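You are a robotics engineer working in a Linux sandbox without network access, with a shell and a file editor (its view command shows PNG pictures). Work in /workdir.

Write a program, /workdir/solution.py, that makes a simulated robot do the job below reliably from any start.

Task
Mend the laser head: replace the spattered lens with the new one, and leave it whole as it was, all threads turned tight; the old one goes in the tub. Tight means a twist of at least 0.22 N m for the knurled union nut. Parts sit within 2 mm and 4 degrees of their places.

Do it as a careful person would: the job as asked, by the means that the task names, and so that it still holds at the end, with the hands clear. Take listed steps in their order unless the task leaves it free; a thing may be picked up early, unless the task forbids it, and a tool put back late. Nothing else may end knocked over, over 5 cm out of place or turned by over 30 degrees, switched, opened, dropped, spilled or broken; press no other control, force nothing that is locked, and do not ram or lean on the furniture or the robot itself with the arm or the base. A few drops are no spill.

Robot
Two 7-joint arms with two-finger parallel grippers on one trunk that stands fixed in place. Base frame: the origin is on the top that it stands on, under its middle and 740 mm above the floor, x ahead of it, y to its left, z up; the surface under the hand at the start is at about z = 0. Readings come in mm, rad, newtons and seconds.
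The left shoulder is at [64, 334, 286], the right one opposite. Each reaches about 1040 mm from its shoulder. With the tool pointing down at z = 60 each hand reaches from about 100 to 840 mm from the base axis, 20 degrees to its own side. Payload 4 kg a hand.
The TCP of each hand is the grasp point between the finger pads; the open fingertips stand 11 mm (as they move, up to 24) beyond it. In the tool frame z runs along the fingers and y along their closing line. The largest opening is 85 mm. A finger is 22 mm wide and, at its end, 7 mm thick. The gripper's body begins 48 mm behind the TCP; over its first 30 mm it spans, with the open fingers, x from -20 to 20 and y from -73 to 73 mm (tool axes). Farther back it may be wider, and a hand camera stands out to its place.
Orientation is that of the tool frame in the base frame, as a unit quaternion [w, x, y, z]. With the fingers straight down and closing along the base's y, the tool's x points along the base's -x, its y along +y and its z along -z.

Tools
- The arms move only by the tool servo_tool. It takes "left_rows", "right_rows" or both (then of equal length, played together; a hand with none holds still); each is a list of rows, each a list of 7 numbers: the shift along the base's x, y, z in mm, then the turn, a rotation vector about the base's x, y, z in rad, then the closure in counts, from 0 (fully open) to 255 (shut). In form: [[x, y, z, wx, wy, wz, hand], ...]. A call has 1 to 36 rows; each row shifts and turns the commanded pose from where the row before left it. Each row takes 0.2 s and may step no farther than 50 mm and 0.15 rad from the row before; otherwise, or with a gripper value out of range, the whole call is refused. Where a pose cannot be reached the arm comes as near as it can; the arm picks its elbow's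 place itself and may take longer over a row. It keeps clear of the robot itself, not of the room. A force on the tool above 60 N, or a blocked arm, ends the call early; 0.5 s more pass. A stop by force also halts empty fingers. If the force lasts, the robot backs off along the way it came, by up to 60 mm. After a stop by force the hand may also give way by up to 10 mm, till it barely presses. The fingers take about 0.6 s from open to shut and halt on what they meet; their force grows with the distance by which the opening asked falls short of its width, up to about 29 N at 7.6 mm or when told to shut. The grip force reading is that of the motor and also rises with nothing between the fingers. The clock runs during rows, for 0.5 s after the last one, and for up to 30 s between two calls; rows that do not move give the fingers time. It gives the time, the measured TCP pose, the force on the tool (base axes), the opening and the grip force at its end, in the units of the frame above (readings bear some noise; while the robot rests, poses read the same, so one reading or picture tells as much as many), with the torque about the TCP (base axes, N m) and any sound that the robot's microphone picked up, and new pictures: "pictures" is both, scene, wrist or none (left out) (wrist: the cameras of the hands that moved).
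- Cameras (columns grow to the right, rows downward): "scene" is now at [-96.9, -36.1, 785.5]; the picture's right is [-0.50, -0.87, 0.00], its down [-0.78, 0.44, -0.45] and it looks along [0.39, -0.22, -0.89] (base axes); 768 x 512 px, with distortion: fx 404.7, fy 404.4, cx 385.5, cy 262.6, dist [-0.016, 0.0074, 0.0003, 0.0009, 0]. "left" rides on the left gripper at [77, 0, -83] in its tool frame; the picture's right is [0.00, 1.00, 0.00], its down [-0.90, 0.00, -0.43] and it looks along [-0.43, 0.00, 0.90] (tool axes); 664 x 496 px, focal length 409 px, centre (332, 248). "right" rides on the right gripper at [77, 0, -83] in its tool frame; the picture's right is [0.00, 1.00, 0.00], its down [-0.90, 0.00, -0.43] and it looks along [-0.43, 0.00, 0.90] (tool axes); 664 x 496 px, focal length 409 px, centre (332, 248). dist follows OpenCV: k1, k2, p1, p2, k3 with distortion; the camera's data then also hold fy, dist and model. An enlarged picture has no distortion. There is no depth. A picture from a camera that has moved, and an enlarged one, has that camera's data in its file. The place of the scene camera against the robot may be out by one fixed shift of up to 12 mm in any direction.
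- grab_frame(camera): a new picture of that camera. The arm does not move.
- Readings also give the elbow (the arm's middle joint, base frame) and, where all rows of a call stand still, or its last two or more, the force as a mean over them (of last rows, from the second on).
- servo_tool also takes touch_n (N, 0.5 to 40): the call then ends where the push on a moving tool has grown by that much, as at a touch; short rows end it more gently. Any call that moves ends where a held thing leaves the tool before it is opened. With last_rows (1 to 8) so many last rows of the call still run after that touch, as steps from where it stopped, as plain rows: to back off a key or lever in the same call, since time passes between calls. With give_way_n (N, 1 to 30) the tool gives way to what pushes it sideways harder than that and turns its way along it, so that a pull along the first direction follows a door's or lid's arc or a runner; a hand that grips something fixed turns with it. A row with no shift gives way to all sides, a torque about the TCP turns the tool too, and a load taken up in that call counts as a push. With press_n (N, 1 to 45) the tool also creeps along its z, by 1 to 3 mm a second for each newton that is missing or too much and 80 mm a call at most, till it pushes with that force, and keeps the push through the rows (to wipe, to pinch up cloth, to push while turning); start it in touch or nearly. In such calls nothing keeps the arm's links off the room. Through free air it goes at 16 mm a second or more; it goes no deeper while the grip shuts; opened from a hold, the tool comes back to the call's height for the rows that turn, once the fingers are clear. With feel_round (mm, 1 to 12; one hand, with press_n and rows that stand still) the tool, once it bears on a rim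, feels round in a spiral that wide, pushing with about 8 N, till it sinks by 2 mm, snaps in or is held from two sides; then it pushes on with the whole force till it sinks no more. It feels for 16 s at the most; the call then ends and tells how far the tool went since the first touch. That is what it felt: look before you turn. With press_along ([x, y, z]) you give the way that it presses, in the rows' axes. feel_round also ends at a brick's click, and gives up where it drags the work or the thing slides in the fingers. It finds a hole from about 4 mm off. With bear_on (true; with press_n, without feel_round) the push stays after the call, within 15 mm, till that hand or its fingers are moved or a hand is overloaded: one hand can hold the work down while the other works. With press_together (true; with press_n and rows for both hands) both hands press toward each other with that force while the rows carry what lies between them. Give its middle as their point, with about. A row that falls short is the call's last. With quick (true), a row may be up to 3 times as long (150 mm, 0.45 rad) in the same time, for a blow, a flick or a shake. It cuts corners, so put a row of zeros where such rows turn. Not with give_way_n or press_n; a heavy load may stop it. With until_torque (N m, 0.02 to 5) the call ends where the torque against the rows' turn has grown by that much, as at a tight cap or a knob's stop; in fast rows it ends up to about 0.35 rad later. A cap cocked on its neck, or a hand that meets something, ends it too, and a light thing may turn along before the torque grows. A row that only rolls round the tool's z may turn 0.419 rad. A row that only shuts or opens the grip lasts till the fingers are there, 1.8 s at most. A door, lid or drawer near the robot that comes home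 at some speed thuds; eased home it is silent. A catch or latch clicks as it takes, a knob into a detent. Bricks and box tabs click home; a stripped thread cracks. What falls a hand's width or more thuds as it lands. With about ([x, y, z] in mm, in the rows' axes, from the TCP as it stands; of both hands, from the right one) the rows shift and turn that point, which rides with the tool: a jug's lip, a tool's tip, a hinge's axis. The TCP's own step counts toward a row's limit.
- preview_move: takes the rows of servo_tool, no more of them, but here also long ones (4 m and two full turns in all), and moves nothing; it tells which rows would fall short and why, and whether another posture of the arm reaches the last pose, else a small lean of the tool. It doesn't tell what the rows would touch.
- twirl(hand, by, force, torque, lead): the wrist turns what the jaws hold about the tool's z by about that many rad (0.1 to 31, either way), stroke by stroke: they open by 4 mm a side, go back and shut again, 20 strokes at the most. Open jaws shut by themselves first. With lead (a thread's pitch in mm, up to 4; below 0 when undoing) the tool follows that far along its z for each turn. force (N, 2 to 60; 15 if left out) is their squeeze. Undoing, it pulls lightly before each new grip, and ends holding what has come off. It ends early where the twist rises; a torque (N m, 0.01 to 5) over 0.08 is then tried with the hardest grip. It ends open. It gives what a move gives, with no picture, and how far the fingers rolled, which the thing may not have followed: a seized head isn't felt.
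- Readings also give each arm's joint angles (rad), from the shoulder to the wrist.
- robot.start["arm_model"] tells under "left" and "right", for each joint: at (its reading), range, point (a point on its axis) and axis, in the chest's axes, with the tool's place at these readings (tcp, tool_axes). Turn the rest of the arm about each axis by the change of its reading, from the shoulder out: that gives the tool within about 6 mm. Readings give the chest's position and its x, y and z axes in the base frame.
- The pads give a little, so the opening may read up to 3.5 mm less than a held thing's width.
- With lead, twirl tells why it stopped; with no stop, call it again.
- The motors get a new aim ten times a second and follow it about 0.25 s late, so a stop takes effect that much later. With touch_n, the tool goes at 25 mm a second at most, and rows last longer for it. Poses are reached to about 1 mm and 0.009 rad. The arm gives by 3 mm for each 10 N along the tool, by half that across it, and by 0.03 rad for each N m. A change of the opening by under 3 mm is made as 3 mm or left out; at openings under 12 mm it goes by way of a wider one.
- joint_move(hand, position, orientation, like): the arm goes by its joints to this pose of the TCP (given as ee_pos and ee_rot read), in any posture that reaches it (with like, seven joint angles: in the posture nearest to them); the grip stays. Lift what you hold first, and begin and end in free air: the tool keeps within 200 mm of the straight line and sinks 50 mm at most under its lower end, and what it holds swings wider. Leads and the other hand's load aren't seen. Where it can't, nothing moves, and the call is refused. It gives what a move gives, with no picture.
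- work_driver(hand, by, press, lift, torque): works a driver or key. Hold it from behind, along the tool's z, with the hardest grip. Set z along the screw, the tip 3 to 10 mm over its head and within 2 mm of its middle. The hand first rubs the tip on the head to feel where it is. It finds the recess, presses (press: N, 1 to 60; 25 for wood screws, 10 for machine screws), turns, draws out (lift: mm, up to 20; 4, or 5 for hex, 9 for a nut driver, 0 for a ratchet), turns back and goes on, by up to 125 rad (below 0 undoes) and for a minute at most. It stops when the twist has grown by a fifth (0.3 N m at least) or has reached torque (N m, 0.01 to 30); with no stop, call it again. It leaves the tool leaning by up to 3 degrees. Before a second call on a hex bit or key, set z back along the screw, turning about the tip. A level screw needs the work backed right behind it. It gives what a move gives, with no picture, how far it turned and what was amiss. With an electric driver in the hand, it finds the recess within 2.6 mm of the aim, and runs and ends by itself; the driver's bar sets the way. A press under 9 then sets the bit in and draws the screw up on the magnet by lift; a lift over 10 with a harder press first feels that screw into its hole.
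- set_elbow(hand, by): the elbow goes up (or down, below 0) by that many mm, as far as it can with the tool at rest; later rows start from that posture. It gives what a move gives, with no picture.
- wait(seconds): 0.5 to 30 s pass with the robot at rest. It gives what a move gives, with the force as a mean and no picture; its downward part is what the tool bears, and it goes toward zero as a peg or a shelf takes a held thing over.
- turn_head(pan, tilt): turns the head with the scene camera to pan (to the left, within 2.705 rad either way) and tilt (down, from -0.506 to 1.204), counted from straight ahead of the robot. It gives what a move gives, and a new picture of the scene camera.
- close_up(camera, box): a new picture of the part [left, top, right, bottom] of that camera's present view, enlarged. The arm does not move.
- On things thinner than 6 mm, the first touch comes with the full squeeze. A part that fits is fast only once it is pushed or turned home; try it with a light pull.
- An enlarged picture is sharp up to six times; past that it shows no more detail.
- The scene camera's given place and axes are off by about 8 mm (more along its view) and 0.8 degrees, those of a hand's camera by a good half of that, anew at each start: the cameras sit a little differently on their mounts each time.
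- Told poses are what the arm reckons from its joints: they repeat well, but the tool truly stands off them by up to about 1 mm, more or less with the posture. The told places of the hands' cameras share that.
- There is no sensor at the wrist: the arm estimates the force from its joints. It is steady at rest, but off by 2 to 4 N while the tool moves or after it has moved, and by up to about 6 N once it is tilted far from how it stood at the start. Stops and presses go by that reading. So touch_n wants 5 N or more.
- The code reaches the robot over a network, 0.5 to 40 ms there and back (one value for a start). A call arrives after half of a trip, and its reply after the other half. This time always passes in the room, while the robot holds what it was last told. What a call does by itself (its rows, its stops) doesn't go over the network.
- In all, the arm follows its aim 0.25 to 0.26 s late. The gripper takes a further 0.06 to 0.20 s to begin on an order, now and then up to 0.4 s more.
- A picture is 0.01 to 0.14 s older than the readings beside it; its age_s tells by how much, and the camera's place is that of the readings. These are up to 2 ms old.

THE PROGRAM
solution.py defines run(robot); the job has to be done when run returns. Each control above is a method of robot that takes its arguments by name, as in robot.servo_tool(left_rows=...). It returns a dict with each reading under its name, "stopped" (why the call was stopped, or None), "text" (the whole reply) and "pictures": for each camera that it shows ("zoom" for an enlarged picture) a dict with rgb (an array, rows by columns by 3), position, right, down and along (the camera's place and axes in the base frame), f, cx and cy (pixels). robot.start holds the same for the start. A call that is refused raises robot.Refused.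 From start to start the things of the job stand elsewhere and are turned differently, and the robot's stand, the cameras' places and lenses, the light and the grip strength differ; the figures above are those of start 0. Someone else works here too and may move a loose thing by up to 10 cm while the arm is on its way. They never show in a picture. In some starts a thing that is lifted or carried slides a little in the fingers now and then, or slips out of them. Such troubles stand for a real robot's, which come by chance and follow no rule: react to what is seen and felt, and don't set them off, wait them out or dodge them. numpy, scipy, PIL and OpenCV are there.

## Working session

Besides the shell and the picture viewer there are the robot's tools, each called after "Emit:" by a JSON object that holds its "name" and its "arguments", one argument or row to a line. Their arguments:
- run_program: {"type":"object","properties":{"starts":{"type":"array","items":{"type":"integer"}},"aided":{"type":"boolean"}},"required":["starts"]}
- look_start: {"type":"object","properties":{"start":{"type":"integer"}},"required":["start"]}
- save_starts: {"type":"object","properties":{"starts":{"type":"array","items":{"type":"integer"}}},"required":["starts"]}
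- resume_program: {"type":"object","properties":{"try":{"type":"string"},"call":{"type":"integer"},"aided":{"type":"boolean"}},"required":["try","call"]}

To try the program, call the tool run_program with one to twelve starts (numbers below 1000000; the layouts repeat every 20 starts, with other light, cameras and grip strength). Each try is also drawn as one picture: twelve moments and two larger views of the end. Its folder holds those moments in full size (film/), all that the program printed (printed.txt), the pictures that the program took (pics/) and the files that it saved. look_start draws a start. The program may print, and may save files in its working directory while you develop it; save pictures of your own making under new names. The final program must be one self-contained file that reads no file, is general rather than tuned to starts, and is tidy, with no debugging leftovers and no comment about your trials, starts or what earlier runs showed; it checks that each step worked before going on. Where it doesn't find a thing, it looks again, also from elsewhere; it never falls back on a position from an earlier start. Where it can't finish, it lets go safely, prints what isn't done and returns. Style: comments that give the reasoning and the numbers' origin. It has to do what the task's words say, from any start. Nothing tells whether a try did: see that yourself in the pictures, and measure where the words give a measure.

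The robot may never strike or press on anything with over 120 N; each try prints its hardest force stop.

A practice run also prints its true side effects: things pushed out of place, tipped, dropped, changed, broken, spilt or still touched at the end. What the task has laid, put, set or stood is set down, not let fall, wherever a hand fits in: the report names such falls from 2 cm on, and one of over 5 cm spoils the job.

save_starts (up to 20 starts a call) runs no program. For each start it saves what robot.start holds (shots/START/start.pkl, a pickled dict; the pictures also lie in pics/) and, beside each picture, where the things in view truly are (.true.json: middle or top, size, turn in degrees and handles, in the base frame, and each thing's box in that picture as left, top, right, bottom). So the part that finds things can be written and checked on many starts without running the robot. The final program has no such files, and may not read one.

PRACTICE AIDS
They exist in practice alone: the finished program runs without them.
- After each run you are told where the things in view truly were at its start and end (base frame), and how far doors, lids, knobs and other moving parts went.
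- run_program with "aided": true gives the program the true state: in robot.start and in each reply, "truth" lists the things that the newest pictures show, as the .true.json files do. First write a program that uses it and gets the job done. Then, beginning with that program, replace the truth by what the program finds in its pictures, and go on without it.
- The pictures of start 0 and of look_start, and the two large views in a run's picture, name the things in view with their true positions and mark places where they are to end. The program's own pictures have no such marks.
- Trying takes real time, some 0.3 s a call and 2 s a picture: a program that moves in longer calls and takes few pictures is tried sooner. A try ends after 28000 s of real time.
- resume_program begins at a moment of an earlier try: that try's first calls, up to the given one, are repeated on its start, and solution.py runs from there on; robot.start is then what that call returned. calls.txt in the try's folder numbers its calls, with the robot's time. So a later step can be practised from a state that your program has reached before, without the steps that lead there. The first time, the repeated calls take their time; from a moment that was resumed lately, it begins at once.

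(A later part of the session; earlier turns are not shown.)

```bash
cd /workdir; sed -n 331,640p src/f_job.py
```

```text
        if norm(arm.aim[0] - place) > 10:
            stops = self.bench and self.route(arm, [goal], self.room())
            try:
                arm.follow(arm.path(stops or [(at(arm.aim[0], max(arm.aim[0][2], HIGH)), arm.aim[1]), goal]))
            except Setback as why:
                if isinstance(why, Slip) or arm.place[2] < 200:
                    raise
                stuck = True
        if stuck or arm.contorted:
            arm.go_by_joints(*goal)

    def use(self, arm):
        if arm is not self.arm:
            self.rest(self.arm)
            self.arm = arm

    def ranked(self, arm, choices, room, gap, back):
        """Those of these (cost, place, axes) that are in reach and clear up to back mm behind, the best first."""
        points, found = hand_points(gap), []
        for cost, place, axes in choices:
            winding, behind = abs(arm.winding(place, axes)), place - back * axes[:, 2]
            way_in = place, behind, at(behind, max(behind[2], LOOSE + 25))
            if axes[2, 2] < STEEPEST and winding <= WINDING and all(arm.reaches(stop, axes) for stop in way_in):
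                clear = min(room.clearance(place - b * axes[:, 2] + points @ axes.T) for b in (0, back / 2, back))
                clear = clear and min(clear, room.clearance(arm.elbow_points(behind, axes)))
                failed = sum(norm(place - p) < 15 and norm(turn_of(axes @ a.T)) < 0.5 for p, a in self.shunned)
                if clear:
                    found.append((cost + winding + 40 / clear + 25 * failed, place, axes))
        return sorted(found, key=lambda choice: choice[0])

    def best_of(self, choices, room, gap, back):
        """The best choice that the working arm truly gets to, with the way to back mm behind it."""
        ranked, whole_room, refused = self.ranked(self.arm, choices, room, gap, back), self.room(), []
        for _, place, axes in ranked:
            if len(refused) < 8 and all(norm(place - p) > 30 or norm(turn_of(axes @ a.T)) > 0.3 for p, a in refused):
                stops = self.route(self.arm, [(place - back * axes[:, 2], axes), (place, axes)], whole_room)
                if stops:
                    dbg("best", self.arm.side, _, place, self.arm.winding(place, axes), axes[:, 2], len(ranked))  #D
                    return Plan(place, axes, stops)
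                refused.append((place, axes))
        return None

    def reach_with(self, arm, choices, room, gap, back):
        """Bring this hand to back mm behind the best of these choices, and give that one; or None."""
        if not self.ranked(arm, choices, room, gap, back):
            return None
        self.use(arm)
        if not arm.load:
            if arm.contorted:
                self.rest(arm)
            arm.open_to(gap)
        best = self.best_of(choices, room, gap, back)
        if best:
            self.travel(best)
        return best

    def reach_for(self, *where):
        """The same with whichever hand gets there."""
        return next(filter(None, (self.reach_with(arm, *where) for arm in self.arms)), None)

    # ------------------------------------------------------------ picking up

    def grasps(self, part, pose, leans):
        """Grips with the fingers closing across the part's axis, and leant from it so far; above 0, camera upward."""
        for heading, lean in product(np.arctan2(pose.axis[1], pose.axis[0]) + AROUND, leans):
            axes = pose.axes @ tool_axes(heading) @ turn([0, lean, 0])
            yield 15 * angle_between(axes[:, 2], -UP), part.grasp(pose, axes), axes

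    def approach(self, part, gap):
        """Bring a hand to just behind a grip on the part, and give that grip.

        Best is a square grip. A leant one can still stand the part up; any other can lay it down anew,
        on its side and turned so that the next grip is such a one.
        """
        room, side = self.room(part), np.pi / 2 + part.sag
        kinds = [[0.0], [*np.arange(-part.lean, -0.1, 0.2), *np.arange(MOST_LEAN, 0.1, -0.2)],
                 [end * side + lean for end in (-1, 1) for lean in (-0.6, -0.3, 0.0, 0.3, MOST_LEAN)]]
        for leans in [sum(kinds, [np.pi])] if part is self.old else kinds:    # any way up will do in the tub
            plan = self.reach_for(list(self.grasps(part, part.pose, leans)), room, gap, part.depth)
            if plan:
                return plan
        self.doubted.append(part)
        if part not in self.stack:
            self.drag(part)
        raise Setback(f"no grip had room at the {part.name}")

    def holds(self, part, points, way):
        """Holds on a part that the fingers cannot get round: (pinched, opening, [(cost, fingertips, axes)])."""
        axis, height = part.pose.axis, part.shape.height
        tools = [(10 * abs(lean) + 30 * slant, tool_axes(heading, unit(-UP - slant * unit(way))) @ turn([0, lean, 0]))
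                 for heading, lean, slant in product(AROUND, (0.0, -0.4, 0.4), (0.0, 0.4, 0.9))]
        if isinstance(part, Lens) and abs(axis[2]) > 0.8:
            # By its wall: one finger in the middle of the ring, short of the glass, and one 3.5 mm outside it.
            yield True, 18.0, [(cost, part.middle + 12.5 * axes[:, 1] + 4.5 * UP, axes) for cost, axes in tools]
        elif part is not self.nozzle:
            # By its two ends, with the tips a little short of its axis.
            yield True, height + 14, [(cost, part.middle - 4 * axes[:, 2], axes)
                                      for cost, axes in tools if abs(np.dot(axes[:, 1], axis)) > 0.96]
        # Pressed from above, best with the two tips astride it, so that it cannot roll.
        tops = [at(spot, points[np.linalg.norm((points - spot)[:, :2], axis=1) < 14, 2].max())
                for spot in (part.pose.point(share * height) for share in (0.5, 0.3, 0.7))]
        yield False, 14.0, [(cost + rank + 30 * abs(np.dot(axes[:, 1], axis)), top, axes)
                            for rank, top in enumerate(tops) for cost, axes in tools]

    def drag(self, part):
        """Draw a part that lies too near something toward the open."""
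        room, points, back = self.room(part), part.shape.points(part.pose, 3.0), part.shape.radius + 5
        blocked = room.heights > max(points[:, 2].min(), 0) + 3
        free = distance_to(blocked) - distance_to(~blocked)
        way = max(np.vstack([length * RING for length in (25, 40, 55)]),
                  key=lambda way: sum(free[cells(points + t * way)].min() for t in (0.3, 0.6, 1.0)))
        for pinched, gap, holds in self.holds(part, points, way):
            hand, reach = hand_points(gap), fingertip(gap)
            choices = [(cost + 60 * (not room.clearance(tips + way + (hand - reach * UP) @ axes.T)),
                        tips - reach * axes[:, 2], axes) for cost, tips, axes in holds]
            plan = self.reach_for(choices, room, gap, back)
            if plan:
                self.shunned.append(plan[:2])
                arm = self.arm
                touched = arm.advance(back if pinched else back + 10, step=2.0, touch_n=6)
                dbg("drag", part.name, pinched, way, arm.place, arm.force, touched)  #D
                with suppress(Setback):    # it may get away from the fingers
                    if pinched:
                        arm.open_to(0)
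                        arm.go(arm.aim[0] + way + 2 * UP, step=4.0, touch_n=10)
                    elif touched:
                        arm.go(arm.aim[0] + way, step=4.0, press_n=6, press_along=[0, 0, -1])
                dbg("dragged", arm.place, arm.force, arm.gap)  #D
                arm.open_to(gap)
                arm.go(arm.aim[0] + 45 * UP)    # out of the nut's mouth, too
                return

    def pick(self, part):
        gap = max(part.width + 12, 2 * part.shape.radius + 8)
        expected = part.pose
        plan = self.approach(part, gap)
        self.shunned.append(plan[:2])    # until it has worked
        self.see(part)
        if norm(part.pose.foot - expected.foot) > 6 or angle_between(part.pose.axis, expected.axis) > 0.12:
            raise Setback(f"the {part.name} lies otherwise than it seemed")
        arm, axes = self.arm, plan.axes
        if max(part.pose.tilt, expected.tilt) > 0.05:
            axes = turn(swing(expected.axis, part.pose.axis)) @ axes
        # The fingers reach farther as they close, and must not come down on what the part rests on.
        place = part.grasp(part.pose, axes)
        fingers = place + np.vstack(finger_hulls(gap)[:2] + finger_hulls(part.width)[:2]) @ axes.T
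        spare = (fingers[:, 2] - self.room(part).heights[cells(fingers)]).min()
        dbg("spare", spare)  #D
        self.reach_in(part, place + np.clip(2.5 - spare, 0, 3) * UP, axes)
        self.take(part)
        if arm.holds_squarely:    # other grips are not to be repeated, lest they go in a circle
            self.shunned.pop()
        under_ledge = norm(arm.place[:2]) < 130    # of the mast; there the only way out is the way in
        arm.go(arm.aim[0] + (-part.depth * axes[:, 2] if under_ledge else 20 * UP), step=6.0)

    def reach_in(self, part, place, axes):
        """Line up with a grip and go in along the fingers, gently."""
        arm = self.arm
        arm.go(place - np.dot(place - arm.aim[0], axes[:, 2]) * axes[:, 2], axes)
        if arm.go(place, step=5.0, touch_n=7):
            if norm(arm.place - place) > 3:
                raise Setback(f"the fingers met something on their way to the {part.name}")
            arm.advance(-2.0)

    def take(self, part):
        arm = self.arm
        arm.open_to(0)
        if abs(arm.gap - part.width) > 3.5:
            self.doubted.append(part)
            raise Setback(f"the fingers did not close on the {part.name}")
        arm.load, arm.grip = part, part.pose.seen_from(arm.place, arm.axes)
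        self.laid &= part is not self.old
        if part in self.stack:
            self.stack.remove(part)

    def check_grip(self):
        """Measure how the load sits in the fingers, for it may slide or swing there at any time."""
        arm, part = self.arm, self.arm.load
        guess = arm.grip.carried_by(arm.place, arm.axes)
        view = arm.look_at(guess.point(part.shape.height / 2), max(part.shape.radius + 14, part.shape.height * 0.75))
        best = part.judge(view, guess, 6.0, self.screens(part))
        if best.sure < 0.6:
            pads = arm.place + (fingertip(arm.gap) - 5) * arm.axes[:, 2]
            swung = [guess.seen_from(pads, np.eye(3)).carried_by(pads + 5 * arm.axes[:, 2], turn(a * arm.axes[:, 1]))
                     for a in (-0.6, -0.3, 0.0, 0.3, 0.6)]
            best = best_sighting([best] + [part.judge(view, pose, 10.0, self.screens(part)) for pose in swung])
        dbg_truth("grip", part, best)  #D
        if best.sure > 0.35:
            arm.grip = best.pose.seen_from(arm.place, arm.axes)
        dbg("   in hand", arm.grip.foot, np.degrees(arm.grip.axis[:2]))  #D

    # ------------------------------------------------------------ putting down

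    def holding_at(self, pose, axes):
        """The tool's place, and its axes near these, that bring the load to this pose."""
        grip = self.arm.grip
        axes = turn(swing(axes @ grip.axis, pose.axis)) @ axes
        return pose.foot - axes @ grip.foot, axes

    def lower(self, pose, looks):
        """Bring the load down to this pose, looking at it at these heights. Tells how high it met something."""
        arm = self.arm
        for height in looks:
            if arm.go(*self.holding_at(pose.lifted(height), arm.aim[1]), step=5.0, touch_n=7):
                break
            self.check_grip()
        else:
            arm.go(*self.holding_at(pose.lifted(height), arm.aim[1]))
            arm.go(arm.aim[0] - (height + 12) * UP, step=2.0, touch_n=6)
        return arm.grip.carried_by(arm.place, arm.axes).foot[2] - pose.foot[2]

    def release(self):
        arm, part = self.arm, self.arm.load
        arm.load = None
        self.laid |= part is self.old
        self.note(part, arm.grip.carried_by(arm.place, arm.axes))
        self.doubted.append(part)    # until it has been seen there
        arm.open_to(part.width + 12)
        arm.advance(-part.depth, step=15.0)
        self.see(part)

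    def ways_to_rest(self, spot, room):
        """(cost, place, axes) for the load at this spot: upright if the grip allows, else ready to be stood up."""
        arm, part = self.arm, self.arm.load
        for heading in AROUND[::2]:
            axes = tool_axes(heading)
            toward = axes @ arm.grip.axis
            lying = part.shape.resting(spot, part.lying(np.arctan2(toward[1], toward[0])))
            ways = [(0.0, UP), (200.0, -UP)]
            if part is self.old:
                # It may lie any way in the tub, and a leant hand reaches farther.
                ways += [(0.0, -UP), (10.0, lying.axis), (15.0, unit(UP + 0.4 * unit(arm.shoulder - spot)))]
            elif abs(toward[2]) < 0.95:
                grips = self.grasps(part, lying, [-part.lean, MOST_LEAN])
                then = self.ranked(arm, grips, room, part.width + 12, part.depth)
                ways.append((40 + (then[0][0] if then else 60), lying.axis))
            for cost, axis in ways:
                yield (cost, *self.holding_at(part.shape.resting(spot, axis), axes))

    def set_down(self, spots_wanted):
        """Rest the load on the best of these (cost, place) that the hand can reach. Tells whether there was one."""
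        arm, part = self.arm, self.arm.load
        self.check_grip()
        room = self.room()
        choices = [(cost + extra, place, axes) for cost, spot in spots_wanted
                   for extra, place, axes in self.ways_to_rest(spot, room)]
        best = self.best_of(choices, room, part.width + 12, 45.0)
        if not best:
            return False
        pose = arm.grip.carried_by(best.place, best.axes)
        self.travel(best)
        short = self.lower(pose, [12.0])
        dbg("set down", part.name, pose.foot, pose.axis, short)  #D
        # In a leant grip the camera sees the nozzle end on, so that only the touch tells its height well.
        blocked = short > (22 if part is self.nozzle and not arm.holds_squarely else 8)
        if blocked or (pose.tilt > 1 and part is not self.old):    # a part laid on its side twice is laid otherwise
            self.shunned.append(best[:2])
        if blocked:
            raise Setback(f"the {part.name} met something on its way down")
        arm.grip = arm.grip.carried_by(arm.place, arm.axes).lifted(-short).seen_from(arm.place, arm.axes)
        self.release()
        return True

    def park(self):
        """On a bare place near the head, with room round it for the hand and for a neighbour that gets moved."""
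        bare, free = distance_to(~self.bench.bare), distance_to(self.room().heights > 0)
        from_head = np.linalg.norm(GRID - self.bench.head[:2], axis=-1)
        from_shoulder = np.linalg.norm(GRID - self.arms[0].shoulder[:2], axis=-1)
        cost = 0.03 * from_head - 0.15 * np.minimum(free, 90) - 0.1 * np.minimum(bare, 60)
        # Round parts roll, so they are kept from the mast, the bench's edges and the gap behind the leaflet.
        cost += 0.07 * np.maximum(abs(GRID - [320, 0]) - [60, 300], 0).sum(axis=-1)
        cost[(bare < 32) | (free < 45) | (GRID[..., 0] < 110) | (FROM_ARM < 250) | (from_shoulder > 680)] = np.inf
        found = []
        while len(found) < 10 and np.isfinite(cost.min()):
            best = np.unravel_index(cost.argmin(), cost.shape)
            found.append((cost[best], at(GRID[best], 0)))
            cost[np.linalg.norm(GRID - GRID[best], axis=-1) < 60] = np.inf
        if not self.set_down(found):
            raise Setback(f"there is no way to set the {self.arm.load.name} down")

    def put_in_tub(self):
        self.locate_tub()
        if not self.set_down([(0.0, at(self.bench.tub[0], TUB_FLOOR))]):
            self.park()    # to take it again in a handier grip

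    def look_at_head(self):
        """Tells whether the head bears what it should, and finds its axis afresh with the arm as it stands now."""
        arm, shape = self.arm, self.head_shape()
        view = arm.look_at(at(arm.head, (shape.height + 99) / 2), 35 + (shape.height - 99) / 3)
        pose, agree = fit(view, shape, Pose(arm.head, UP), STANDING, 2.5)
        dbg("head", pose.foot, agree)  #D
        if agree > SURE:
            arm.head = pose.foot
        return agree > SURE

    def put_on_head(self):
        arm, part = self.arm, self.arm.load
        self.check_grip()
        if not arm.holds_squarely:
            return self.park()    # to take it again, squarely
        pose = Pose(at(arm.head, NUT_FREE if part is self.nut else part.seat), UP)
        # It starts clear over what is on the head, with a last look just before it has to fit in.
        looks = [100.0, 72.0] if part is self.nut else [25.0, 10.0]
        axes = arm.wound(pose.foot, WINDING - 0.4 if part is self.nut else 0.0)
        self.go_to(*self.holding_at(pose.lifted(looks[0]), axes))
        # The neck leaves the lens 0.5 mm all round, and the arm may be off by 1 mm: if it stays high, try beside.
        for beside in [np.zeros(3), *0.8 * RING[::6]]:
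            short = self.lower(Pose(pose.foot + beside, UP), looks)
            dbg("on head", part.name, short, arm.force)  #D
            if short < 2:
```

```bash
cd /workdir; sed -n 641,900p src/f_job.py
```

```text
                break
            arm.go(arm.aim[0] + 8 * UP)
            looks = [short + 8]
        self.release()
        if part.seated and part is not self.nut:
            self.look_at_head()

    # ------------------------------------------------------------ the union nut

    def close_on_nut(self):
        self.arm.open_to(self.nut.width - 10)    # the full squeeze comes at 7.6 mm short
        dbg("close", self.arm.place, self.arm.gap, self.arm.force, self.arm.torque)  #D
        if abs(self.arm.gap - self.nut.width) > 4.5:
            self.doubted.append(self.nut)
            raise Setback("the fingers did not close on the union nut")

    def reach_round_nut(self, by):
        """Get the open fingers deep round the nut, with room to swivel them so far about it.

        A hard twist needs the whole of the pads on the nut, so the hand leans to pass beside the nozzle's tip.
        """
        self.use(self.arms[0])
        arm, nut, room = self.arm, self.nut, self.room(self.nut)
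        arm.open_to(ROUND_NUT)
        grips = self.grasps(nut, Pose(at(arm.head, nut.pose.foot[2]), UP), [-0.6, 0.6])
        choices = [(cost, *grip) for cost, *grip in grips
                   if self.ranked(arm, [(cost, *swivelled(*grip, arm.head, by))], room, ROUND_NUT, nut.depth)]
        best = self.best_of(choices, room, ROUND_NUT, nut.depth)
        if not best:
            raise Setback("the hand does not get round the union nut")
        self.travel(best)
        self.reach_in(nut, best.place, best.axes)

    def leave_nut(self):
        self.arm.open_to(ROUND_NUT)
        self.arm.advance(-self.nut.depth, step=15.0)

    def loosen(self):
        """The twist rises over the last 0.3 rad of the thread, so this frees it with plenty to spare."""
        self.reach_round_nut(0.8)
        self.close_on_nut()
        self.tight = self.nut.seated = False
        self.arm.swivel(0.8)
        self.leave_nut()

    def tighten(self):
        """Turn on in small steps until the nut has twice held against the twist.

        The torque reading drifts by 0.3 N m as the joints move, so the twist is taken as its drop on letting go.
        """
        self.reach_round_nut(-1.0)
        arm, twists = self.arm, []
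        while len(twists) < 14 and not self.tight:
            self.close_on_nut()
            arm.swivel(-0.07)
            holding = arm.twist
            arm.open_to(self.nut.width + 6)
            twists.append(holding - arm.twist)
            self.tight = sum(twist > TIGHT for twist in twists) >= 2
        dbg("twists", np.array(twists), arm.force)  #D
        self.leave_nut()

    def feel_tip(self, winding):
        """Only a square grip gives long strokes. Touch the nozzle's tip with the palm, to grip as deep as it allows."""
        self.use(self.arms[0])
        arm = self.arm
        arm.open_to(ROUND_NUT)
        self.go_to(at(arm.head, 225), arm.wound(arm.head, winding))
        arm.go(at(arm.head, 152), step=5.0, touch_n=7)
        arm.go(at(arm.head, 140), step=1.5, touch_n=6)
        dbg("tip", arm.place, arm.force)  #D
        if arm.place[2] > 148:    # the tip is 192 mm up and the palm 48 mm behind the TCP
            self.doubted.append(self.nut)
            raise Setback("the hand met something over the head")
        return arm.place[2] + 0.5

    def regrip(self, winding, height):
        """Let go of the nut, wind the wrist, and take it again."""
        arm = self.arm
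        arm.open_to(ROUND_NUT)
        arm.go(at(arm.head, height + 1))
        arm.wind(winding)
        arm.go(at(arm.head, height))
        self.close_on_nut()

    def nut_is_free(self):
        """Pull 4 mm: on its thread the nut holds the hand back with some 10 N, and off it, it comes along."""
        arm = self.arm
        start = arm.place[2]
        arm.advance(-4.0, step=2.0)
        dbg("pull", arm.place[2] - start, arm.force, arm.gap)  #D
        free = arm.place[2] - start > 2.8 and arm.force[2] > -4
        arm.advance(4.0, step=2.0)
        return free

    def unscrew(self):
        first_pull = STROKES if self.tight else 0
        self.loosen()
        arm, lowest = self.arm, self.feel_tip(-WINDING)
        for count in range(2 * STROKES):
            self.regrip(-WINDING, lowest)
            if count >= first_pull and self.nut_is_free():
                self.nut.pose = Pose(at(arm.head, NUT_FREE), UP)
                self.take(self.nut)
                arm.go(arm.aim[0] + 25 * UP, step=5.0)
                self.check_grip()
                arm.go(arm.aim[0] + 85 * UP, step=10.0)
                return
            arm.roll(2 * WINDING, rise=STROKE_RISE)
        raise Setback("the union nut does not come off")

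    def screw_down(self):
        """Turn the nut down until the twist rises; the reading errs in motion, so that counts only near the seat."""
        lowest, arm = self.feel_tip(WINDING), self.arm
        to_go = 2 * np.pi * (self.nut.pose.foot[2] - self.nut.seat) / PITCH    # good to 5 rad
        for _ in range(2 * STROKES):
            self.regrip(WINDING, lowest + STROKE_RISE)
            stopped = arm.roll(-2 * WINDING, rise=-STROKE_RISE, until_torque=0.3)
            to_go -= WINDING - arm.winding(arm.place, arm.axes)
            dbg("stroke", stopped, to_go, arm.torque, arm.force)  #D
            if to_go < (5 if stopped else -5):
                break
        arm.open_to(ROUND_NUT)
        arm.go(at(arm.head, 220))

    def screw_tight(self):
        for _ in range(4):
            self.screw_down()
            self.see(self.nut)
            self.tighten()
            self.see(self.nut)
            if self.tight:
                return    # if it was seen to be still high, it is cocked, and will be taken off again
        self.nut.seated = False
        raise Setback("the union nut does not get tight")

    # ------------------------------------------------------------ what to do next

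    def in_order(self):
        """Whether all that is on the head belongs there and sits right."""
        return self.stack == self.wanted[:len(self.stack)] and all(part.seated for part in self.stack)

    def step(self):
        """Do the next thing that the state of the work calls for. Tells whether the job is done."""
        load, due = self.arm.load, self.wanted[len(self.stack):][:1]
        doubted = [part for part in self.doubted if part not in self.stack[:-1]]
        dbg("STEP load", load and load.name, [p.name + "?" * (not p.seated) for p in self.stack], [p.name for p in doubted], self.arm.side, self.arm.joints.round(1))  #D
        if load is self.old:
            self.put_in_tub()
        elif load:
            (self.put_on_head if self.in_order() and load in due else self.park)()
        elif doubted:
            self.search(doubted[0])
        elif any(map(self.in_tub, self.wanted)):
            self.pick(next(filter(self.in_tub, self.wanted)))    # it fell in, and takes the old lens's room
        elif not self.in_order():
            top = self.stack[-1]
            threaded = top is self.nut and norm((top.pose.foot - self.arm.head)[:2]) < 4 and top.pose.foot[2] < 108
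            self.unscrew() if threaded else self.pick(top)
        elif not self.in_tub(self.old):
            self.pick(self.old)
        elif due:
            self.pick(*due)
        elif not self.tight:
            self.screw_tight()
        elif not self.laid:
            self.pick(self.old)    # it fell into the tub, and is to be set down there
        else:
            self.locate_tub()
            try:
                self.see(self.old)
            except Setback:
                self.search(self.old)
            return self.in_tub(self.old)
        return False

    def back_off(self, afresh):
        """After a setback: out of touch with whatever the hand has met, and after several, into a fresh posture."""
        arm = self.arm
        arm.raise_elbow()
        if arm.load:
            arm.go(arm.aim[0] + 15 * UP, step=5.0, touch_n=15)
        elif arm.aim[0][2] < 200:
            arm.open_to(min(arm.gap + 12, 85))
            arm.advance(-40, step=5.0, touch_n=15)
        if afresh:
            self.rest(arm)

    def work(self):
        self.prepare()
        setbacks = in_a_row = 0
        # With nothing amiss the job takes 15 steps, and a fall adds up to six.
        for _ in range(100):
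            try:
                if self.step():
                    return
                in_a_row = 0
                continue
            except Slip as slip:
                over_head = norm((slip.part.middle - self.bench.head)[:2]) < 80    # then it may have struck it
                self.doubted = [slip.part] + self.doubted + self.stack[-1:] * over_head
                print(f"Looking for it, as {slip}.")
                dbg("SLIP", slip, slip.part.pose.foot)  #D
            except (Setback, self.robot.Refused) as why:
                print(f"Once more, as {why}.")
                dbg("SETBACK", why)  #D
            setbacks, in_a_row = setbacks + 1, in_a_row + 1
            if setbacks > 30:
                break
            try:
                self.back_off(afresh=in_a_row % 4 == 0)
            except Slip as slip:
                self.doubted.append(slip.part)
            except (Setback, self.robot.Refused):
                pass
        raise Trouble("too much went wrong")

    def let_go(self):
        """Park what the hand still holds; failing that, lower it until it rests on something, and leave it there."""
        arm = self.arm
        with suppress(Setback, self.robot.Refused):
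            self.park()
        if arm.load:
            with suppress(Setback, self.robot.Refused):
                arm.go(at(arm.aim[0], 15.0), step=5.0, touch_n=6)
            arm.load = None
            arm.open_to(85)

    def wind_up(self):
        """Empty the hands and take them clear, and tell what is left undone."""
        try:
            if self.arm.load:
                self.let_go()
            self.rest(self.arm)
        except (Setback, self.robot.Refused) as why:
            print(f"While clearing up, {why}.")
        undone = [f"the {part.name} is not in its place on the head" for part in self.wanted
                  if part not in self.stack or not part.seated]
        undone += ["the union nut is not tight"] * (not self.tight)
        undone += ["the spattered lens is not set down in the tub"] * (not (self.laid and self.in_tub(self.old)))
        print("Not done: " + "; ".join(undone) + "." if undone else "The laser head is mended.")
        dbg("DONE", undone)  #D


def run(robot):
    robot = dbg_robot(robot)  #D
    job = Job(robot)
    dbg_job(job)  #D
    try:
        job.work()
    except Exception as why:    # whatever it is, the hands must not be left holding or touching anything
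        print(f"Stopping, as {why}.")
        dbg("TROUBLE", why, traceback.format_exc())  #D
    job.wind_up()
```

```bash
cd /workdir; ls runs | tail -14; for s in 5 9 18; do d=$(ls -d runs/056*start$s 2>/dev/null | head -1); echo == $d; grep -n -B3 -A4 "found no way" $d/printed.txt | cut -c1-220 | head -60; done
```

```text
054_start8
055_start8
056_start0
056_start1
056_start14
056_start17
056_start18
056_start2
056_start3
056_start4
056_start5
056_start6
056_start7
056_start9
== runs/056_start5
2-Looking for it, as the union nut slipped out of the fingers.
3-Looking for it, as the nozzle slipped out of the fingers.
4-Looking for it, as the new lens slipped out of the fingers.
5:Once more, as it found no way there; nothing moved.
6:Once more, as it found no way there; nothing moved.
7-The laser head is mended.
== runs/056_start9
7-Once more, as no grip had room at the nozzle.
8-Looking for it, as the nozzle slipped out of the fingers.
9-Once more, as the nozzle is not where it should be.
10:Once more, as it found no way there; nothing moved.
11:Once more, as it found no way there; nothing moved.
12:Once more, as it found no way there; nothing moved.
13:Once more, as it found no way there; nothing moved.
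14-The laser head is mended.
== runs/056_start18
3-Looking for it, as the new lens slipped out of the fingers.
4-Looking for it, as the new lens slipped out of the fingers.
5-Once more, as the nozzle is not where it should be.
6:Once more, as it found no way there; nothing moved.
7:Once more, as it found no way there; nothing moved.
8:Once more, as it found no way there; nothing moved.
9:Once more, as it found no way there; nothing moved.
10-The laser head is mended.
```

```bash
cd /workdir; cat src/b_vision.py src/c_find.py
```

```text
# ---------------------------------------------------------------- the parts' shapes

class Shape:
    """A solid of revolution, given by its outline: (radius, height, stuff of the face up to the next point)."""

    def __init__(self, *outlines):
        faces = [(a, b) for line in outlines for a, b in zip(line, line[1:])]
        self.r0, self.z0, self.r1, self.z1 = np.array([[*a[:2], *b[:2]] for a, b in faces], float).T
        self.stuff = np.array([a[2] for a, _ in faces] + ["air"])
        self.rings = sorted({p[:2] for line in outlines for p in line if p[0] > 0})
        self.radius, self.height = self.r0.max(), self.z0.max()

    def cast(self, eye, rays):
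        """For each ray from the eye (in the shape's own axes): how far it gets, and the face it meets (-1: none)."""
        flat = self.z0 == self.z1
        slope = (self.r1 - self.r0) / np.where(flat, 1.0, self.z1 - self.z0)
        dx, dy, dz = rays.T[:, :, None]
        r_eye = self.r0 + slope * (eye[2] - self.z0)
        a = dx ** 2 + dy ** 2 - (slope * dz) ** 2
        b = eye[0] * dx + eye[1] * dy - r_eye * slope * dz
        c = eye[0] ** 2 + eye[1] ** 2 - r_eye ** 2
        with np.errstate(all="ignore"):
            t = (self.z0 - eye[2]) / dz
            r = np.hypot(eye[0] + t * dx, eye[1] + t * dy)
            reach = np.where(flat & (t > 0) & ((r - self.r0) * (r - self.r1) <= 0), t, np.inf)
            for sign in (-1, 1):
                t = (-b + sign * np.sqrt(b * b - a * c)) / a
                z = eye[2] + t * dz
                reach = np.where(~flat & (t > 0) & (t < reach) & ((z - self.z0) * (z - self.z1) <= 0), t, reach)
        nearest = reach.min(axis=1)
        return nearest, np.where(np.isfinite(nearest), reach.argmin(axis=1), -1)

    def points(self, pose, spacing=8.0):
        """Points all over its surface."""
        count = int(max(self.height, self.radius) / spacing) + 2
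        r, z = (np.linspace(a, b, count).reshape(-1, 1) for a, b in ((self.r0, self.r1), (self.z0, self.z1)))
        a = np.linspace(0, 2 * np.pi, int(2 * np.pi * self.radius / spacing), endpoint=False)
        return pose.foot + np.stack([r * np.cos(a), r * np.sin(a), z + 0 * a], -1).reshape(-1, 3) @ pose.axes.T

    def resting(self, spot, axis):
        """Its pose with its axis this way, its middle over the spot and its lowest point on it."""
        lowest = min(z * axis[2] - r * norm(axis[:2]) for r, z in self.rings)
        return Pose(at(spot - axis * self.height / 2, spot[2] - lowest), axis)

    def lines(self, eye, spacing):
        """Points, with their tangents, on all rims and on the flanks' outlines as seen from the eye."""
        points, tangents = [], []
        for r, z in self.rings:
            a = np.linspace(0, 2 * np.pi, max(16, int(2 * np.pi * r / spacing)), endpoint=False)
            points.append(np.c_[r * np.cos(a), r * np.sin(a), np.full(len(a), z)])
            tangents.append(np.c_[-np.sin(a), np.cos(a), 0 * a])
        for r0, z0, r1, z1 in zip(self.r0, self.z0, self.r1, self.z1):
            count = int(abs(z1 - z0) / spacing)
            grazing = (r0 + (r1 - r0) * (eye[2] - z0) / (z1 - z0)) / max(norm(eye[:2]), 1e-6) if count else 1
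            if abs(grazing) < 1:
                for a in np.arctan2(eye[1], eye[0]) + np.arccos(grazing) * np.array([-1, 1]):
                    ends = np.array([[r * np.cos(a), r * np.sin(a), z] for r, z in ((r0, z0), (r1, z1))])
                    points.append(ends[0] + np.outer((np.arange(count) + 0.5) / count, ends[1] - ends[0]))
                    tangents.append(np.tile(unit(ends[1] - ends[0]), (count, 1)))
        return np.vstack(points), np.vstack(tangents)


def raised(outline, by):
    return [(r, z + by, stuff) for r, z, stuff in outline]


# The outlines are measured in enlarged pictures of the parts.
LENS_OUTLINE = [(0, 7.2, "glass"), (13.1, 7.2, "blue"), (13.1, 14, "blue"), (14.1, 15, "blue"), (17.45, 15, "blue"),
                (17.95, 14.5, "blue"), (17.95, 0.6, "blue"), (17.35, 0, "blue"), (14.1, 0, "blue"), (13.1, 1, "blue"),
                (13.1, 4, "glass"), (0, 4, "")]
NOZZLE_OUTLINE = [(0, 70, "hollow"), (1.8, 70, "hollow"), (1.8, 84, "copper"), (4, 84, "copper"),
                  (10.65, 60.2, "copper"), (10.35, 55.5, "steel"), (10.9, 55, "steel"), (10.9, 17.6, "brass"),
                  (17.92, 17.6, "brass"), (17.92, 6, "brass"), (12.5, 6, "brass"), (12.5, 0, "brass"),
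                  (7.6, 0, "bore"), (7.6, 17, "bore"), (0, 17, "")]
NUT_OUTLINE = [(12, 32, "hollow"), (12, 34.3, "dark"), (13, 35, "dark"), (25.7, 35, "dark"), (26.2, 34.5, "dark"),
               (26.2, 30, "dark"), (26.7, 29.5, "dark"), (26.7, 0.8, "dark"), (25.8, 0, "dark"), (22.5, 0, "hollow"),
               (22.5, 32, "hollow"), (12, 32, "")]
NECK_OUTLINE = [(0, 97, "window"), (11.9, 97, "window"), (11.9, 99, "steel"), (18.5, 99, "steel"),
                (18.5, 101, "steel"), (19.7, 102, "steel"), (22, 102, "steel"), (22, 90, "steel"), (0, 90, "")]


# ---------------------------------------------------------------- pictures

USUAL_GREEN = np.float32([95, 130, 105])


def ramp(x, low, high):
    return np.clip((x - low) / (high - low), 0, 1)


def camera_axes(picture):
    return np.array([picture["right"], picture["down"], picture["along"]], float).T


def bench_colour(picture):
    """The bench's green as this camera shows it in this light."""
    pixels = picture["rgb"][::4, ::4].reshape(-1, 3).astype(np.float32)
    green = pixels[(pixels[:, 1] > 1.15 * pixels[:, 0]) & (pixels[:, 1] > 1.04 * pixels[:, 2])]
    return np.median(green, axis=0) if len(green) > 500 else USUAL_GREEN


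class View:
    """A picture with its camera's place and axes (columns: right, down, along)."""

    def __init__(self, picture, eye, axes, bench, hidden=()):
        self.eye, self.axes, self.f = eye, axes, picture["f"]
        self.centre = np.array([picture["cx"], picture["cy"]]) - 0.5    # counted from the first pixel's middle
        self.rgb = cv2.GaussianBlur(picture["rgb"].astype(np.float32), (0, 0), 0.7)
        self.bench = bench
        self.clear = np.ones(self.rgb.shape[:2], np.uint8)
        for corners in hidden:
            ahead = corners[(corners - eye) @ axes[:, 2] > 5]
            cv2.fillConvexPoly(self.clear, cv2.convexHull(self.project(ahead).astype(np.int32)), 0)
        self.maps = {}

    def project(self, points):
        d = (np.asarray(points) - self.eye) @ self.axes
        return self.centre + self.f * d[..., :2] / np.maximum(d[..., 2:], 1e-3)

    def rays(self, pixels):
        d = (np.asarray(pixels, float) - self.centre) / self.f
        return unit(np.concatenate([d, np.ones_like(d[..., :1])], axis=-1) @ self.axes.T)

    def on_level(self, pixels, z):
        rays = self.rays(pixels)
        return self.eye + rays * (z - self.eye[2]) / np.minimum(rays[..., 2:], -1e-3)

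    def scale(self, points):
        """Pixels to the mm at these points."""
        return self.f / np.maximum((np.asarray(points) - self.eye) @ self.axes[:, 2], 1e-3)

    @staticmethod
    def sample(image, pixels):
        pixels = np.clip(pixels, -9999, 9999).astype(np.float32)
        pixels = pixels if pixels.ndim == 3 else pixels[:, None]
        return cv2.remap(image, pixels[..., 0], pixels[..., 1], cv2.INTER_LINEAR, borderValue=0)

    def shows(self, pixels):
        """Which of these pixels lie in the picture and are not behind the fingers."""
        return self.sample(self.clear, pixels).reshape(pixels.shape[:-1]) > 0

    def like(self, stuff):
        """How much each pixel has this stuff's colour, 0 to 1; None for stuff without a colour of its own.

        The colours are first scaled so that the bench has its usual green, which takes out light and cast.
        """
        if stuff not in self.maps:
            r, g, b = np.moveaxis(self.rgb * (USUAL_GREEN / self.bench), 2, 0)
            top = np.maximum(np.maximum(r, g), b) + 8
            green, bluer = g - (r + b) / 2, (b - g) / top
            tests = {
                "bench": lambda: ramp((g - np.maximum(r, b)) / top, 0.04, 0.10) * ramp(green, 9, 15),
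                # The lens's ring turns purple where it mirrors the tub, and cyan in glare or beside the bench.
                "blue": lambda: np.maximum(ramp(bluer, 0.17, 0.33) * ramp((b - r) / top, -0.15, 0.0),
                                           ramp(bluer, 0.03, 0.13) * ramp(np.maximum(b - r, r - g) / top, 0.28, 0.42)),
                "window": lambda: ramp(r, 90, 50),
                "hollow": lambda: ramp(top, 60, 30),
                "red": lambda: ramp((r - g) / top, 0.25, 0.4) * ramp((g - b) / top, 0.11, 0.05),
                "copper": lambda: ramp((r - g) / top, 0.18, 0.32) * ramp((g - b) / top, 0.05, 0.13),
                "brass": lambda: ramp((np.minimum(r, g) - b) / top, 0.17, 0.33) * ramp((r - g) / top, 0.42, 0.3),
                "dark": lambda: ramp(top, 150, 115) * ramp(green, 19, 9) * ramp(abs(r - b) / top, 0.3, 0.18),
            }
            self.maps[stuff] = tests[stuff]().astype(np.float32) if stuff in tests else None
        return self.maps[stuff]


def meet(view, shape, pose, pixels):
    """How far the rays of these pixels get, and which faces of the shape they meet."""
    return shape.cast(pose.axes.T @ (view.eye - pose.foot), view.rays(pixels) @ pose.axes)


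# Points of a shape, counted from its foot with its axis this way, and the pixels at which they were found.
Edges = namedtuple("Edges", "axis points normals targets tried")


def find_edges(view, shape, pose, reach, screens=()):
    """Look across each visible border between two stuffs, up to reach mm either way, for where it truly is."""
    points, tangents = shape.lines(pose.axes.T @ (view.eye - pose.foot), 1.5)
    points, tangents = points @ pose.axes.T, tangents @ pose.axes.T
    world = pose.foot + points
    pixels = view.project(world)
    normals = unit((view.project(world + 0.1 * tangents) - pixels)[:, ::-1] * [1, -1])
    across = normals * view.scale(world)[:, None]    # one mm across the border, in pixels
    distance = np.linalg.norm(world - view.eye, axis=1)
    (far_a, face_a), (far_b, face_b) = (meet(view, shape, pose, pixels + s * across) for s in (-0.1, 0.1))
    stuff_a, stuff_b = shape.stuff[face_a], shape.stuff[face_b]
    keep = (stuff_a != stuff_b) & (np.minimum(far_a, far_b) > distance - 3)
    keep &= view.shows(pixels - 1.5 * across) & view.shows(pixels + 1.5 * across)
    for other in screens:
        for s in (-2, 2):
            keep &= meet(view, *other, pixels + s * across)[0] > distance
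    coloured = [s for s in set(shape.stuff) if view.like(s) is not None]
    keep &= np.isin(stuff_a, coloured) | np.isin(stuff_b, coloured)
    points, pixels, normals, across, stuff_a, stuff_b = (
        v[keep] for v in (points, pixels, normals, across, stuff_a, stuff_b))
    if not len(points):
        return Edges(pose.axis, points, normals, pixels, 0)
    grain = 1 / view.scale(pose.foot)    # one pixel, in mm
    reach = max(reach, 1.5 * grain)
    step = max(0.06, reach / 30)
    half = int(np.ceil(max(0.8, reach / 4, 2 * grain) / step))
    offsets = np.arange(-int(reach / step) - half, int(reach / step) + half + 1) * step
    track = pixels[:, None] + offsets[None, :, None] * across[:, None]
    seen = view.shows(track)

    def rise(signal, width):
        """Mean after less mean before, for each offset within reach."""
        total = np.cumsum(signal, axis=1) - signal / 2
        part = lambda k: total[:, half + k:total.shape[1] - half + k]
        return (part(width) - 2 * part(0) + part(-width)) / width

    colours, width = view.sample(view.rgb, track), min(half, max(1, int(max(0.2, grain) / step)))
    steep = np.linalg.norm(rise(colours, width), axis=2)
    # Dark grey against steel or shadow shows only as a step in the light, of a tenth or so.
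    contrast = steep / (np.linalg.norm(colours[:, half:-half], axis=2) + 30)
    score = 0.45 * ((stuff_a == "dark") | (stuff_b == "dark"))[:, None] * ramp(contrast, 0.03, 0.12)
    for stuff in coloured:
        side = (stuff_b == stuff).astype(float) - (stuff_a == stuff)
        score = score + side[:, None] * rise(view.sample(view.like(stuff), track), half)
    score = score * (seen[:, :-2 * half] & seen[:, 2 * half:])
    inner = offsets[half:-half]
    best = (score * (1 - 0.3 * (inner / reach) ** 2)).argmax(axis=1)
    good = score.max(axis=1) > 0.3
    # The colour maps are not linear in the light, so the steepest change of the colour itself sets the place.
    steep = steep * (abs(inner - inner[best][:, None]) <= max(0.4, 2 * width * step))
    weight = np.maximum(steep - 0.6 * steep.max(axis=1, keepdims=True), 0) + 1e-9
    found = (weight * inner).sum(axis=1) / weight.sum(axis=1)
    return Edges(pose.axis, points[good], normals[good], (pixels + found[:, None] * across)[good], len(points))


def misfit(view, pose, edges):
    """How far, in mm, the shape's borders lie from those found."""
    world = pose.foot + edges.points @ turn(swing(edges.axis, pose.axis)).T
    return ((view.project(world) - edges.targets) * edges.normals).sum(axis=1) / view.scale(world)


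FREE = np.array([30, 30, 10, 0.4, 0.4])          # how far a fit may stray from its guess: x, y, z, two leans
STANDING = np.array([30, 30, 0.02, 1e-4, 1e-4])


def fit(view, shape, guess, freedom=FREE, reach=6.0, screens=()):
    """The pose that lays the shape's borders on the picture's, and the share of them that then agree."""
    step, pose, agree = np.zeros(5), guess, 0.0
    for span in [reach] + [s for s in (6.0, 4.0, 2.5, 1.5, 1.0, 0.7) if s <= reach]:
        edges = find_edges(view, shape, pose, span, screens)
        if len(edges.points) < 12:
            return pose, 0.0
        spread = max(span / 5, 0.4 / view.scale(pose.foot))
        # Height and lean show only in small differences, so they stay near the guess until the rest is close.
        scale = freedom * [1, 1, *[min(1, 1 / span ** 2)] * 3]
        for _ in range(4):
            base = misfit(view, guess.changed(step), edges)
            slopes = np.array([misfit(view, guess.changed(step + 1e-4 * e), edges) - base for e in np.eye(5)]).T / 1e-4
            weight = 0.2 / (spread ** 2 + base ** 2)    # neighbouring points err alike: five count as one
            step = step - np.linalg.solve(slopes.T @ (weight[:, None] * slopes) + np.diag(scale ** -2),
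                                          slopes.T @ (weight * base) + step / scale ** 2)
        pose = guess.changed(step)
        agree = (abs(misfit(view, pose, edges)) < max(0.5, 0.8 / view.scale(pose.foot))).sum() / max(edges.tried, 40)
    return pose, agree


def coverage(view, shape, pose, screens=()):
    """How well the picture's colours fill the shape and end with it: their overlap over their union."""
    middle = pose.point((shape.height + shape.z0.min()) / 2)
    size = (np.hypot(shape.radius, (shape.height - shape.z0.min()) / 2) + 4) * view.scale(middle)
    steps = np.linspace(-size, size, 28)
    pixels = view.project(middle) + np.stack(np.meshgrid(steps, steps), axis=-1).reshape(-1, 2)
    reach, face = meet(view, shape, pose, pixels)
    seen = view.shows(pixels)
    for other in screens:
        seen &= meet(view, *other, pixels)[0] >= np.minimum(reach, norm(middle - view.eye))
    stuff = shape.stuff[face]
    both = either = hidden = 0.0
    for name in set(shape.stuff) & {"blue", "copper", "brass", "dark", "window"}:
        wanted, found = stuff == name, view.sample(view.like(name), pixels)[:, 0]
        both += found[seen & wanted].sum()
        either += (seen & wanted).sum() + found[seen & (face < 0)].sum() / 2
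        hidden += (~seen & wanted).sum()
    return both / max(either, hidden / 2, 1)


def spots(view, stuff, radius, level):
    """The middles, in pixels, of patches of this stuff with about this radius, the plainest first."""
    middle = view.on_level(np.array(view.clear.shape[::-1]) / 2, level)
    size = np.clip(radius * view.scale(middle), 1.5, min(view.clear.shape) / 2)
    shrink = min(1.0, 6 / size)
    patch = cv2.resize(view.like(stuff) * view.clear, None, fx=shrink, fy=shrink, interpolation=cv2.INTER_AREA)
    patch = cv2.morphologyEx(patch, cv2.MORPH_CLOSE, cv2.getStructuringElement(cv2.MORPH_ELLIPSE, (9, 9)))    # rings
    patch = cv2.GaussianBlur(patch, (0, 0), 0.7 * size * shrink) - cv2.GaussianBlur(patch, (0, 0), 1.6 * size * shrink)
    rows, columns = np.nonzero((patch == cv2.dilate(patch, np.ones((7, 7)))) & (patch > 0.06))
    order = np.argsort(-patch[rows, columns])[:12]
    return (np.c_[columns, rows][order] + 0.5) / shrink - 0.5


Sighting = namedtuple("Sighting", "sure pose")


def best_sighting(sightings):
    return max(sightings, key=lambda found: found.sure, default=Sighting(0.0, None))


def crossing(eyes, points):
    """Where sightings of one point best agree: each is some seven times surer across its ray than along it."""
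    weights = [np.eye(3) - 0.98 * np.outer(ray, ray) for ray in unit(np.subtract(points, eyes))]
    return np.linalg.solve(sum(weights), sum(weight @ point for weight, point in zip(weights, points)))


class Part:
    """A loose round part: how it looks, how it is gripped, and where it was last seen."""

    outline = None
    seat = None      # height of its underside on the whole head
    colour = None    # the stuff by which it is picked out,
    patch = None     # and the height and radius of that stuff on it
    width = None     # the opening that the fingers read on it
    tip = None       # height of the fingertips over its underside, in a square grip
    waist = None     # height of the pads' middle in a leant grip
    lean = 0.8       # the most that the fingers can lean on it as it stands, with the camera clear of the bench
    sag = 0.0        # how far its axis points down when it lies on its side
    propped = 0.8    # its tilt, roughly, when it leans on something

    def __init__(self, name):
        self.name, self.shape = name, Shape(self.outline)
        # This far behind any grip on it, the fingertips are clear of it.
        self.depth = max(self.shape.height - self.tip, np.hypot(self.shape.radius, self.shape.height / 2) + 5) + 12
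        self.pose = None
        self.seated = False    # whether it sits right on the head

    @property
    def middle(self):
        return self.pose.point(self.shape.height / 2)

    def lying(self, heading):
        """Its axis when it lies on its side with its top toward this heading."""
        return unit([np.cos(heading), np.sin(heading), -np.tan(self.sag)])

    def grasp(self, pose, axes):
        """The TCP's place for gripping it at this pose with the tool turned so."""
        along = -np.dot(axes[:, 2], pose.axis)
        # The pads meet its axis 5 mm behind their tips. Their corners must stay off the end that it may stand on.
        height, spare = self.waist, 4 + 5 * abs(along) + 9 * np.sqrt(max(1 - along ** 2, 0))
        if along > 0.99:
            height = self.tip + 5
        elif abs(along) > 0.4:
            height = max(height, spare) if along > 0 else min(height, self.shape.height - spare)
        return pose.point(height) - (fingertip(self.width) - 5) * axes[:, 2]

    def fit_to(self, view, guess, reach, screens):
        return fit(view, self.shape, guess, FREE, reach, screens)

    def judge(self, view, guess, reach, screens=()):
        """Fit it near the guess; gives the pose and how well edges and colours bear that out, 0 to 1."""
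        pose, agree = self.fit_to(view, guess, reach, screens)
        sure = min(agree, coverage(view, self.shape, pose, screens))
        dbg("judge", self.name, guess.foot, "->", pose.foot, "tilt", np.degrees(pose.tilt), agree, sure)  #D
        return Sighting(sure, pose)

    def sightings(self, view, level, possible, screens):
        """Its poses, resting at about this height, that the picture suggests at pixels where that is possible."""
        propped = [np.sin(self.propped), 0, np.cos(self.propped)]
        axes = [UP, *map(self.lying, AROUND), *(turn(heading * UP) @ propped for heading in AROUND[::2])]
        heights = [level + self.shape.resting(np.zeros(3), axis).point(self.patch[0])[2] for axis in axes]
        for pixel in filter(lambda each: possible(each, level), spots(view, self.colour, self.patch[1], heights[0])):
            guesses = [Pose(view.on_level(pixel, z) - self.patch[0] * axis, axis) for z, axis in zip(heights, axes)]
            fill = [coverage(view, self.shape, guess, screens) for guess in guesses]
            tried = 8 if view.scale(guesses[0].foot) > 2.5 else 2    # only a near view tells the ways of lying apart
            for k in {0, *np.argsort(fill)[-tried:]}:
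                if fill[k] > max(0.25, 0.5 * max(fill)):
                    yield self.judge(view, guesses[k], 8.0, screens)

    def alike(self, a, b, shift, lean=np.pi):
        """Whether two of its poses differ by less than this, leaving aside which end is which."""
        middles = [pose.point(self.shape.height / 2) for pose in (a, b)]
        return norm(middles[0] - middles[1]) < shift and abs(np.dot(a.axis, b.axis)) >= np.cos(lean)


class Lens(Part):
    outline, seat, colour, patch = LENS_OUTLINE, 99.0, "blue", (8, 18)
    width, tip, waist, lean = 35.4, 5.5, 7.5, 0.6

    def __init__(self, name, clean):
        super().__init__(name)
        self.clean = clean

    def fit_to(self, view, guess, reach, screens):
        """Its two faces differ only in how deep the glass lies. That shows from near by, unless at a glancing angle."""
        pose, agree = super().fit_to(view, guess, reach, screens)
        facing = np.dot(pose.axis, unit(view.eye - pose.point(self.waist)))
        if agree > 0.4 and view.scale(pose.foot) > 3 and abs(facing) > 0.5:
            flipped, better = super().fit_to(view, Pose(pose.point(self.shape.height), -pose.axis), 2.5, screens)
            if better > agree + 0.05:    # the right way round, 0.1 to 0.2 more of its edges agree
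                pose, agree = flipped, better
        return pose, agree if self.has_its_glass(view, pose) else 0.0

    def has_its_glass(self, view, pose):
        """The new lens's glass is bluish and the spattered one's brown; where none shows, it may be either."""
        pixels = view.project(pose.point(5.5) + np.mgrid[-9:10:2, -9:10:2, 0:1].reshape(3, -1).T @ pose.axes.T)
        pixels = pixels[(self.shape.stuff[meet(view, self.shape, pose, pixels)[1]] == "glass") & view.shows(pixels)]
        if len(pixels) < 12:
            return True
        red, _, blue = np.median(view.sample(view.rgb, pixels)[:, 0], axis=0) * USUAL_GREEN / view.bench
        return (blue > 0.85 * red) == self.clean


class Nozzle(Part):
    outline, seat, colour, patch = NOZZLE_OUTLINE, 108.0, "copper", (66, 10)
    width, tip, waist = 22.0, 26.0, 37.0
    sag = 0.17    # from its collar down to its cone
    propped = 1.1


class Nut(Part):
    outline, seat, colour, patch = NUT_OUTLINE, 96.0, "dark", (17.5, 26.7)
    # The square grip is shallow, so that the nozzle's tip stays clear of the palm as the nut goes over it.
    width, tip, waist = 53.5, 24.0, 17.5

    def fit_to(self, view, guess, reach, screens):
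        """Its outline is the same end for end, but only its top is evenly lit from the rim inward."""
        pose, agree = super().fit_to(view, guess, reach, screens)
        facing = np.dot(pose.axis, unit(view.eye - pose.point(self.waist)))
        end = pose.point(self.shape.height * (facing > 0))
        inner, rim = (view.project(end + radius * RING @ pose.axes.T) for radius in (18.5, 24.3))
        seen = view.shows(inner) & view.shows(rim)
        if agree > 0.2 and abs(facing) > 0.3 and seen.sum() > 5:
            inner, rim = (view.sample(view.rgb, pixels[seen]).sum(axis=-1) + 1 for pixels in (inner, rim))
            even = abs(np.median(inner / rim) - 1) < 0.25    # the top gives 0.9 to 1.1, the mouth mostly under 0.6
            if even != (facing > 0):
                flipped, better = super().fit_to(view, Pose(pose.point(self.shape.height), -pose.axis), 4.0, screens)
                if better > agree or not even:
                    return flipped, better
        return pose, agree
```

```bash
cd /workdir; cat dev/br.sh; dev/br.sh 056_start5 200 | grep -n -B8 -A8 "no way there" | cut -c1-200 | head -80; grep -n "joint_move" runs/056_start5/calls.txt runs/056_start9/calls.txt runs/056_start18/calls.txt | cut -c1-330
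```

```text
#!/bin/bash
# brief log
for d in /workdir/runs/$1*; do echo "== $d"; grep -v "judge\| pic \|elbow\|raised\|the force on the tool changed\|ROUGH\|best left 2.8\|in hand\|spare" $d/out.txt | awk '/preview/{n++; if(n>2) next} !/preview/{if(n>2) print "   (",n,"previews)"; n=0} {print}' | cut -c1-${2:-150}; done
96- 548.1 #361 GRIP nozzle c [367.77 265.56  34.7 ] tilt 99.19 sure 0.6 ERR [0.8 0.6 0.7] true tilt 100
97- 548.1 #362 GRIP nozzle c [367.77 265.28  34.69] tilt 99.21 sure 0.57 ERR [0.8 0.3 0.7] true tilt 100
98- 548.1 #363    preview: left hand would fall short: row 3 (row 3: joint 4 at its end (1 is at the shoulder); short by 21.0 mm and 0.14 rad; another posture of the a
99- 548.1 #364 best left -8.68 [392.06 -68.03  46.53] 1.4 [ 0.84  0.   -0.54] 71
100- 564.0 #369 GRIP nozzle c [408.89 -67.74  54.11] tilt 2.21 sure 0.52 ERR [-0.1 -0.7  0.1] true tilt 1
101- 567.9 #371 set down nozzle [408. -68.   0.] [0. 0. 1.] 0.21
102- 570.5 #374 SEE nozzle c [406.46 -68.62  40.64] tilt 1.58 sure 0.4 ERR [-0.5 -0.6 -1.4] true tilt 0
103- 570.5 #374 STEP load None ['new lens'] [] left [ 1.1  1.  -0.6  2.  -1.5 -1.5  0.3]
104: 577.7 #377 SETBACK it found no way there; nothing moved
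105- 580.2 #378 STEP load None ['new lens'] [] left [ 1.5 -0.3  2.2  1.3 -2.9 -1.7  3. ]
106: 580.2 #378 SETBACK it found no way there; nothing moved
107- 580.2 #378 STEP load None ['new lens'] [] left [ 1.5 -0.3  2.2  1.3 -2.9 -1.7  3. ]
108- 595.2 #381 best left 2.47 [406.25 -68.71  48.82] -0.06 [ 0.03  0.01 -1.  ] 18
109- 600.5 #385 SEE nozzle c [406.46 -67.53  40.51] tilt 0.47 sure 0.76 ERR [-0.5  0.5 -1.5] true tilt 0
110- 607.6 #389 STEP load nozzle ['new lens'] [] left [ 1.   0.8  0.2  1.5 -0.1  0.8  0.2]
111- 607.6 #390 GRIP nozzle c [407.32 -68.97  62.18] tilt 0.7 sure 0.84 ERR [0.3 0.  0.2] true tilt 1
112- 611.6 #394 GRIP nozzle c [274.45  50.57 174.78] tilt 0.1 sure 0.87 ERR [ 0.5  0.6 -0.2] true tilt 0
113- 613.2 #396 GRIP nozzle c [274.54  49.76 160.  ] tilt 0.19 sure 0.85 ERR [-0.5 -0.2  0. ] true tilt 0
114- 616.3 #398 on head nozzle 0.3 [ 2.   0.4 -2.2]
runs/056_start5/calls.txt:379:379 594.2 s joint_move
runs/056_start9/calls.txt:514:514 840.6 s joint_move
runs/056_start18/calls.txt:380:380 571.7 s joint_move
```

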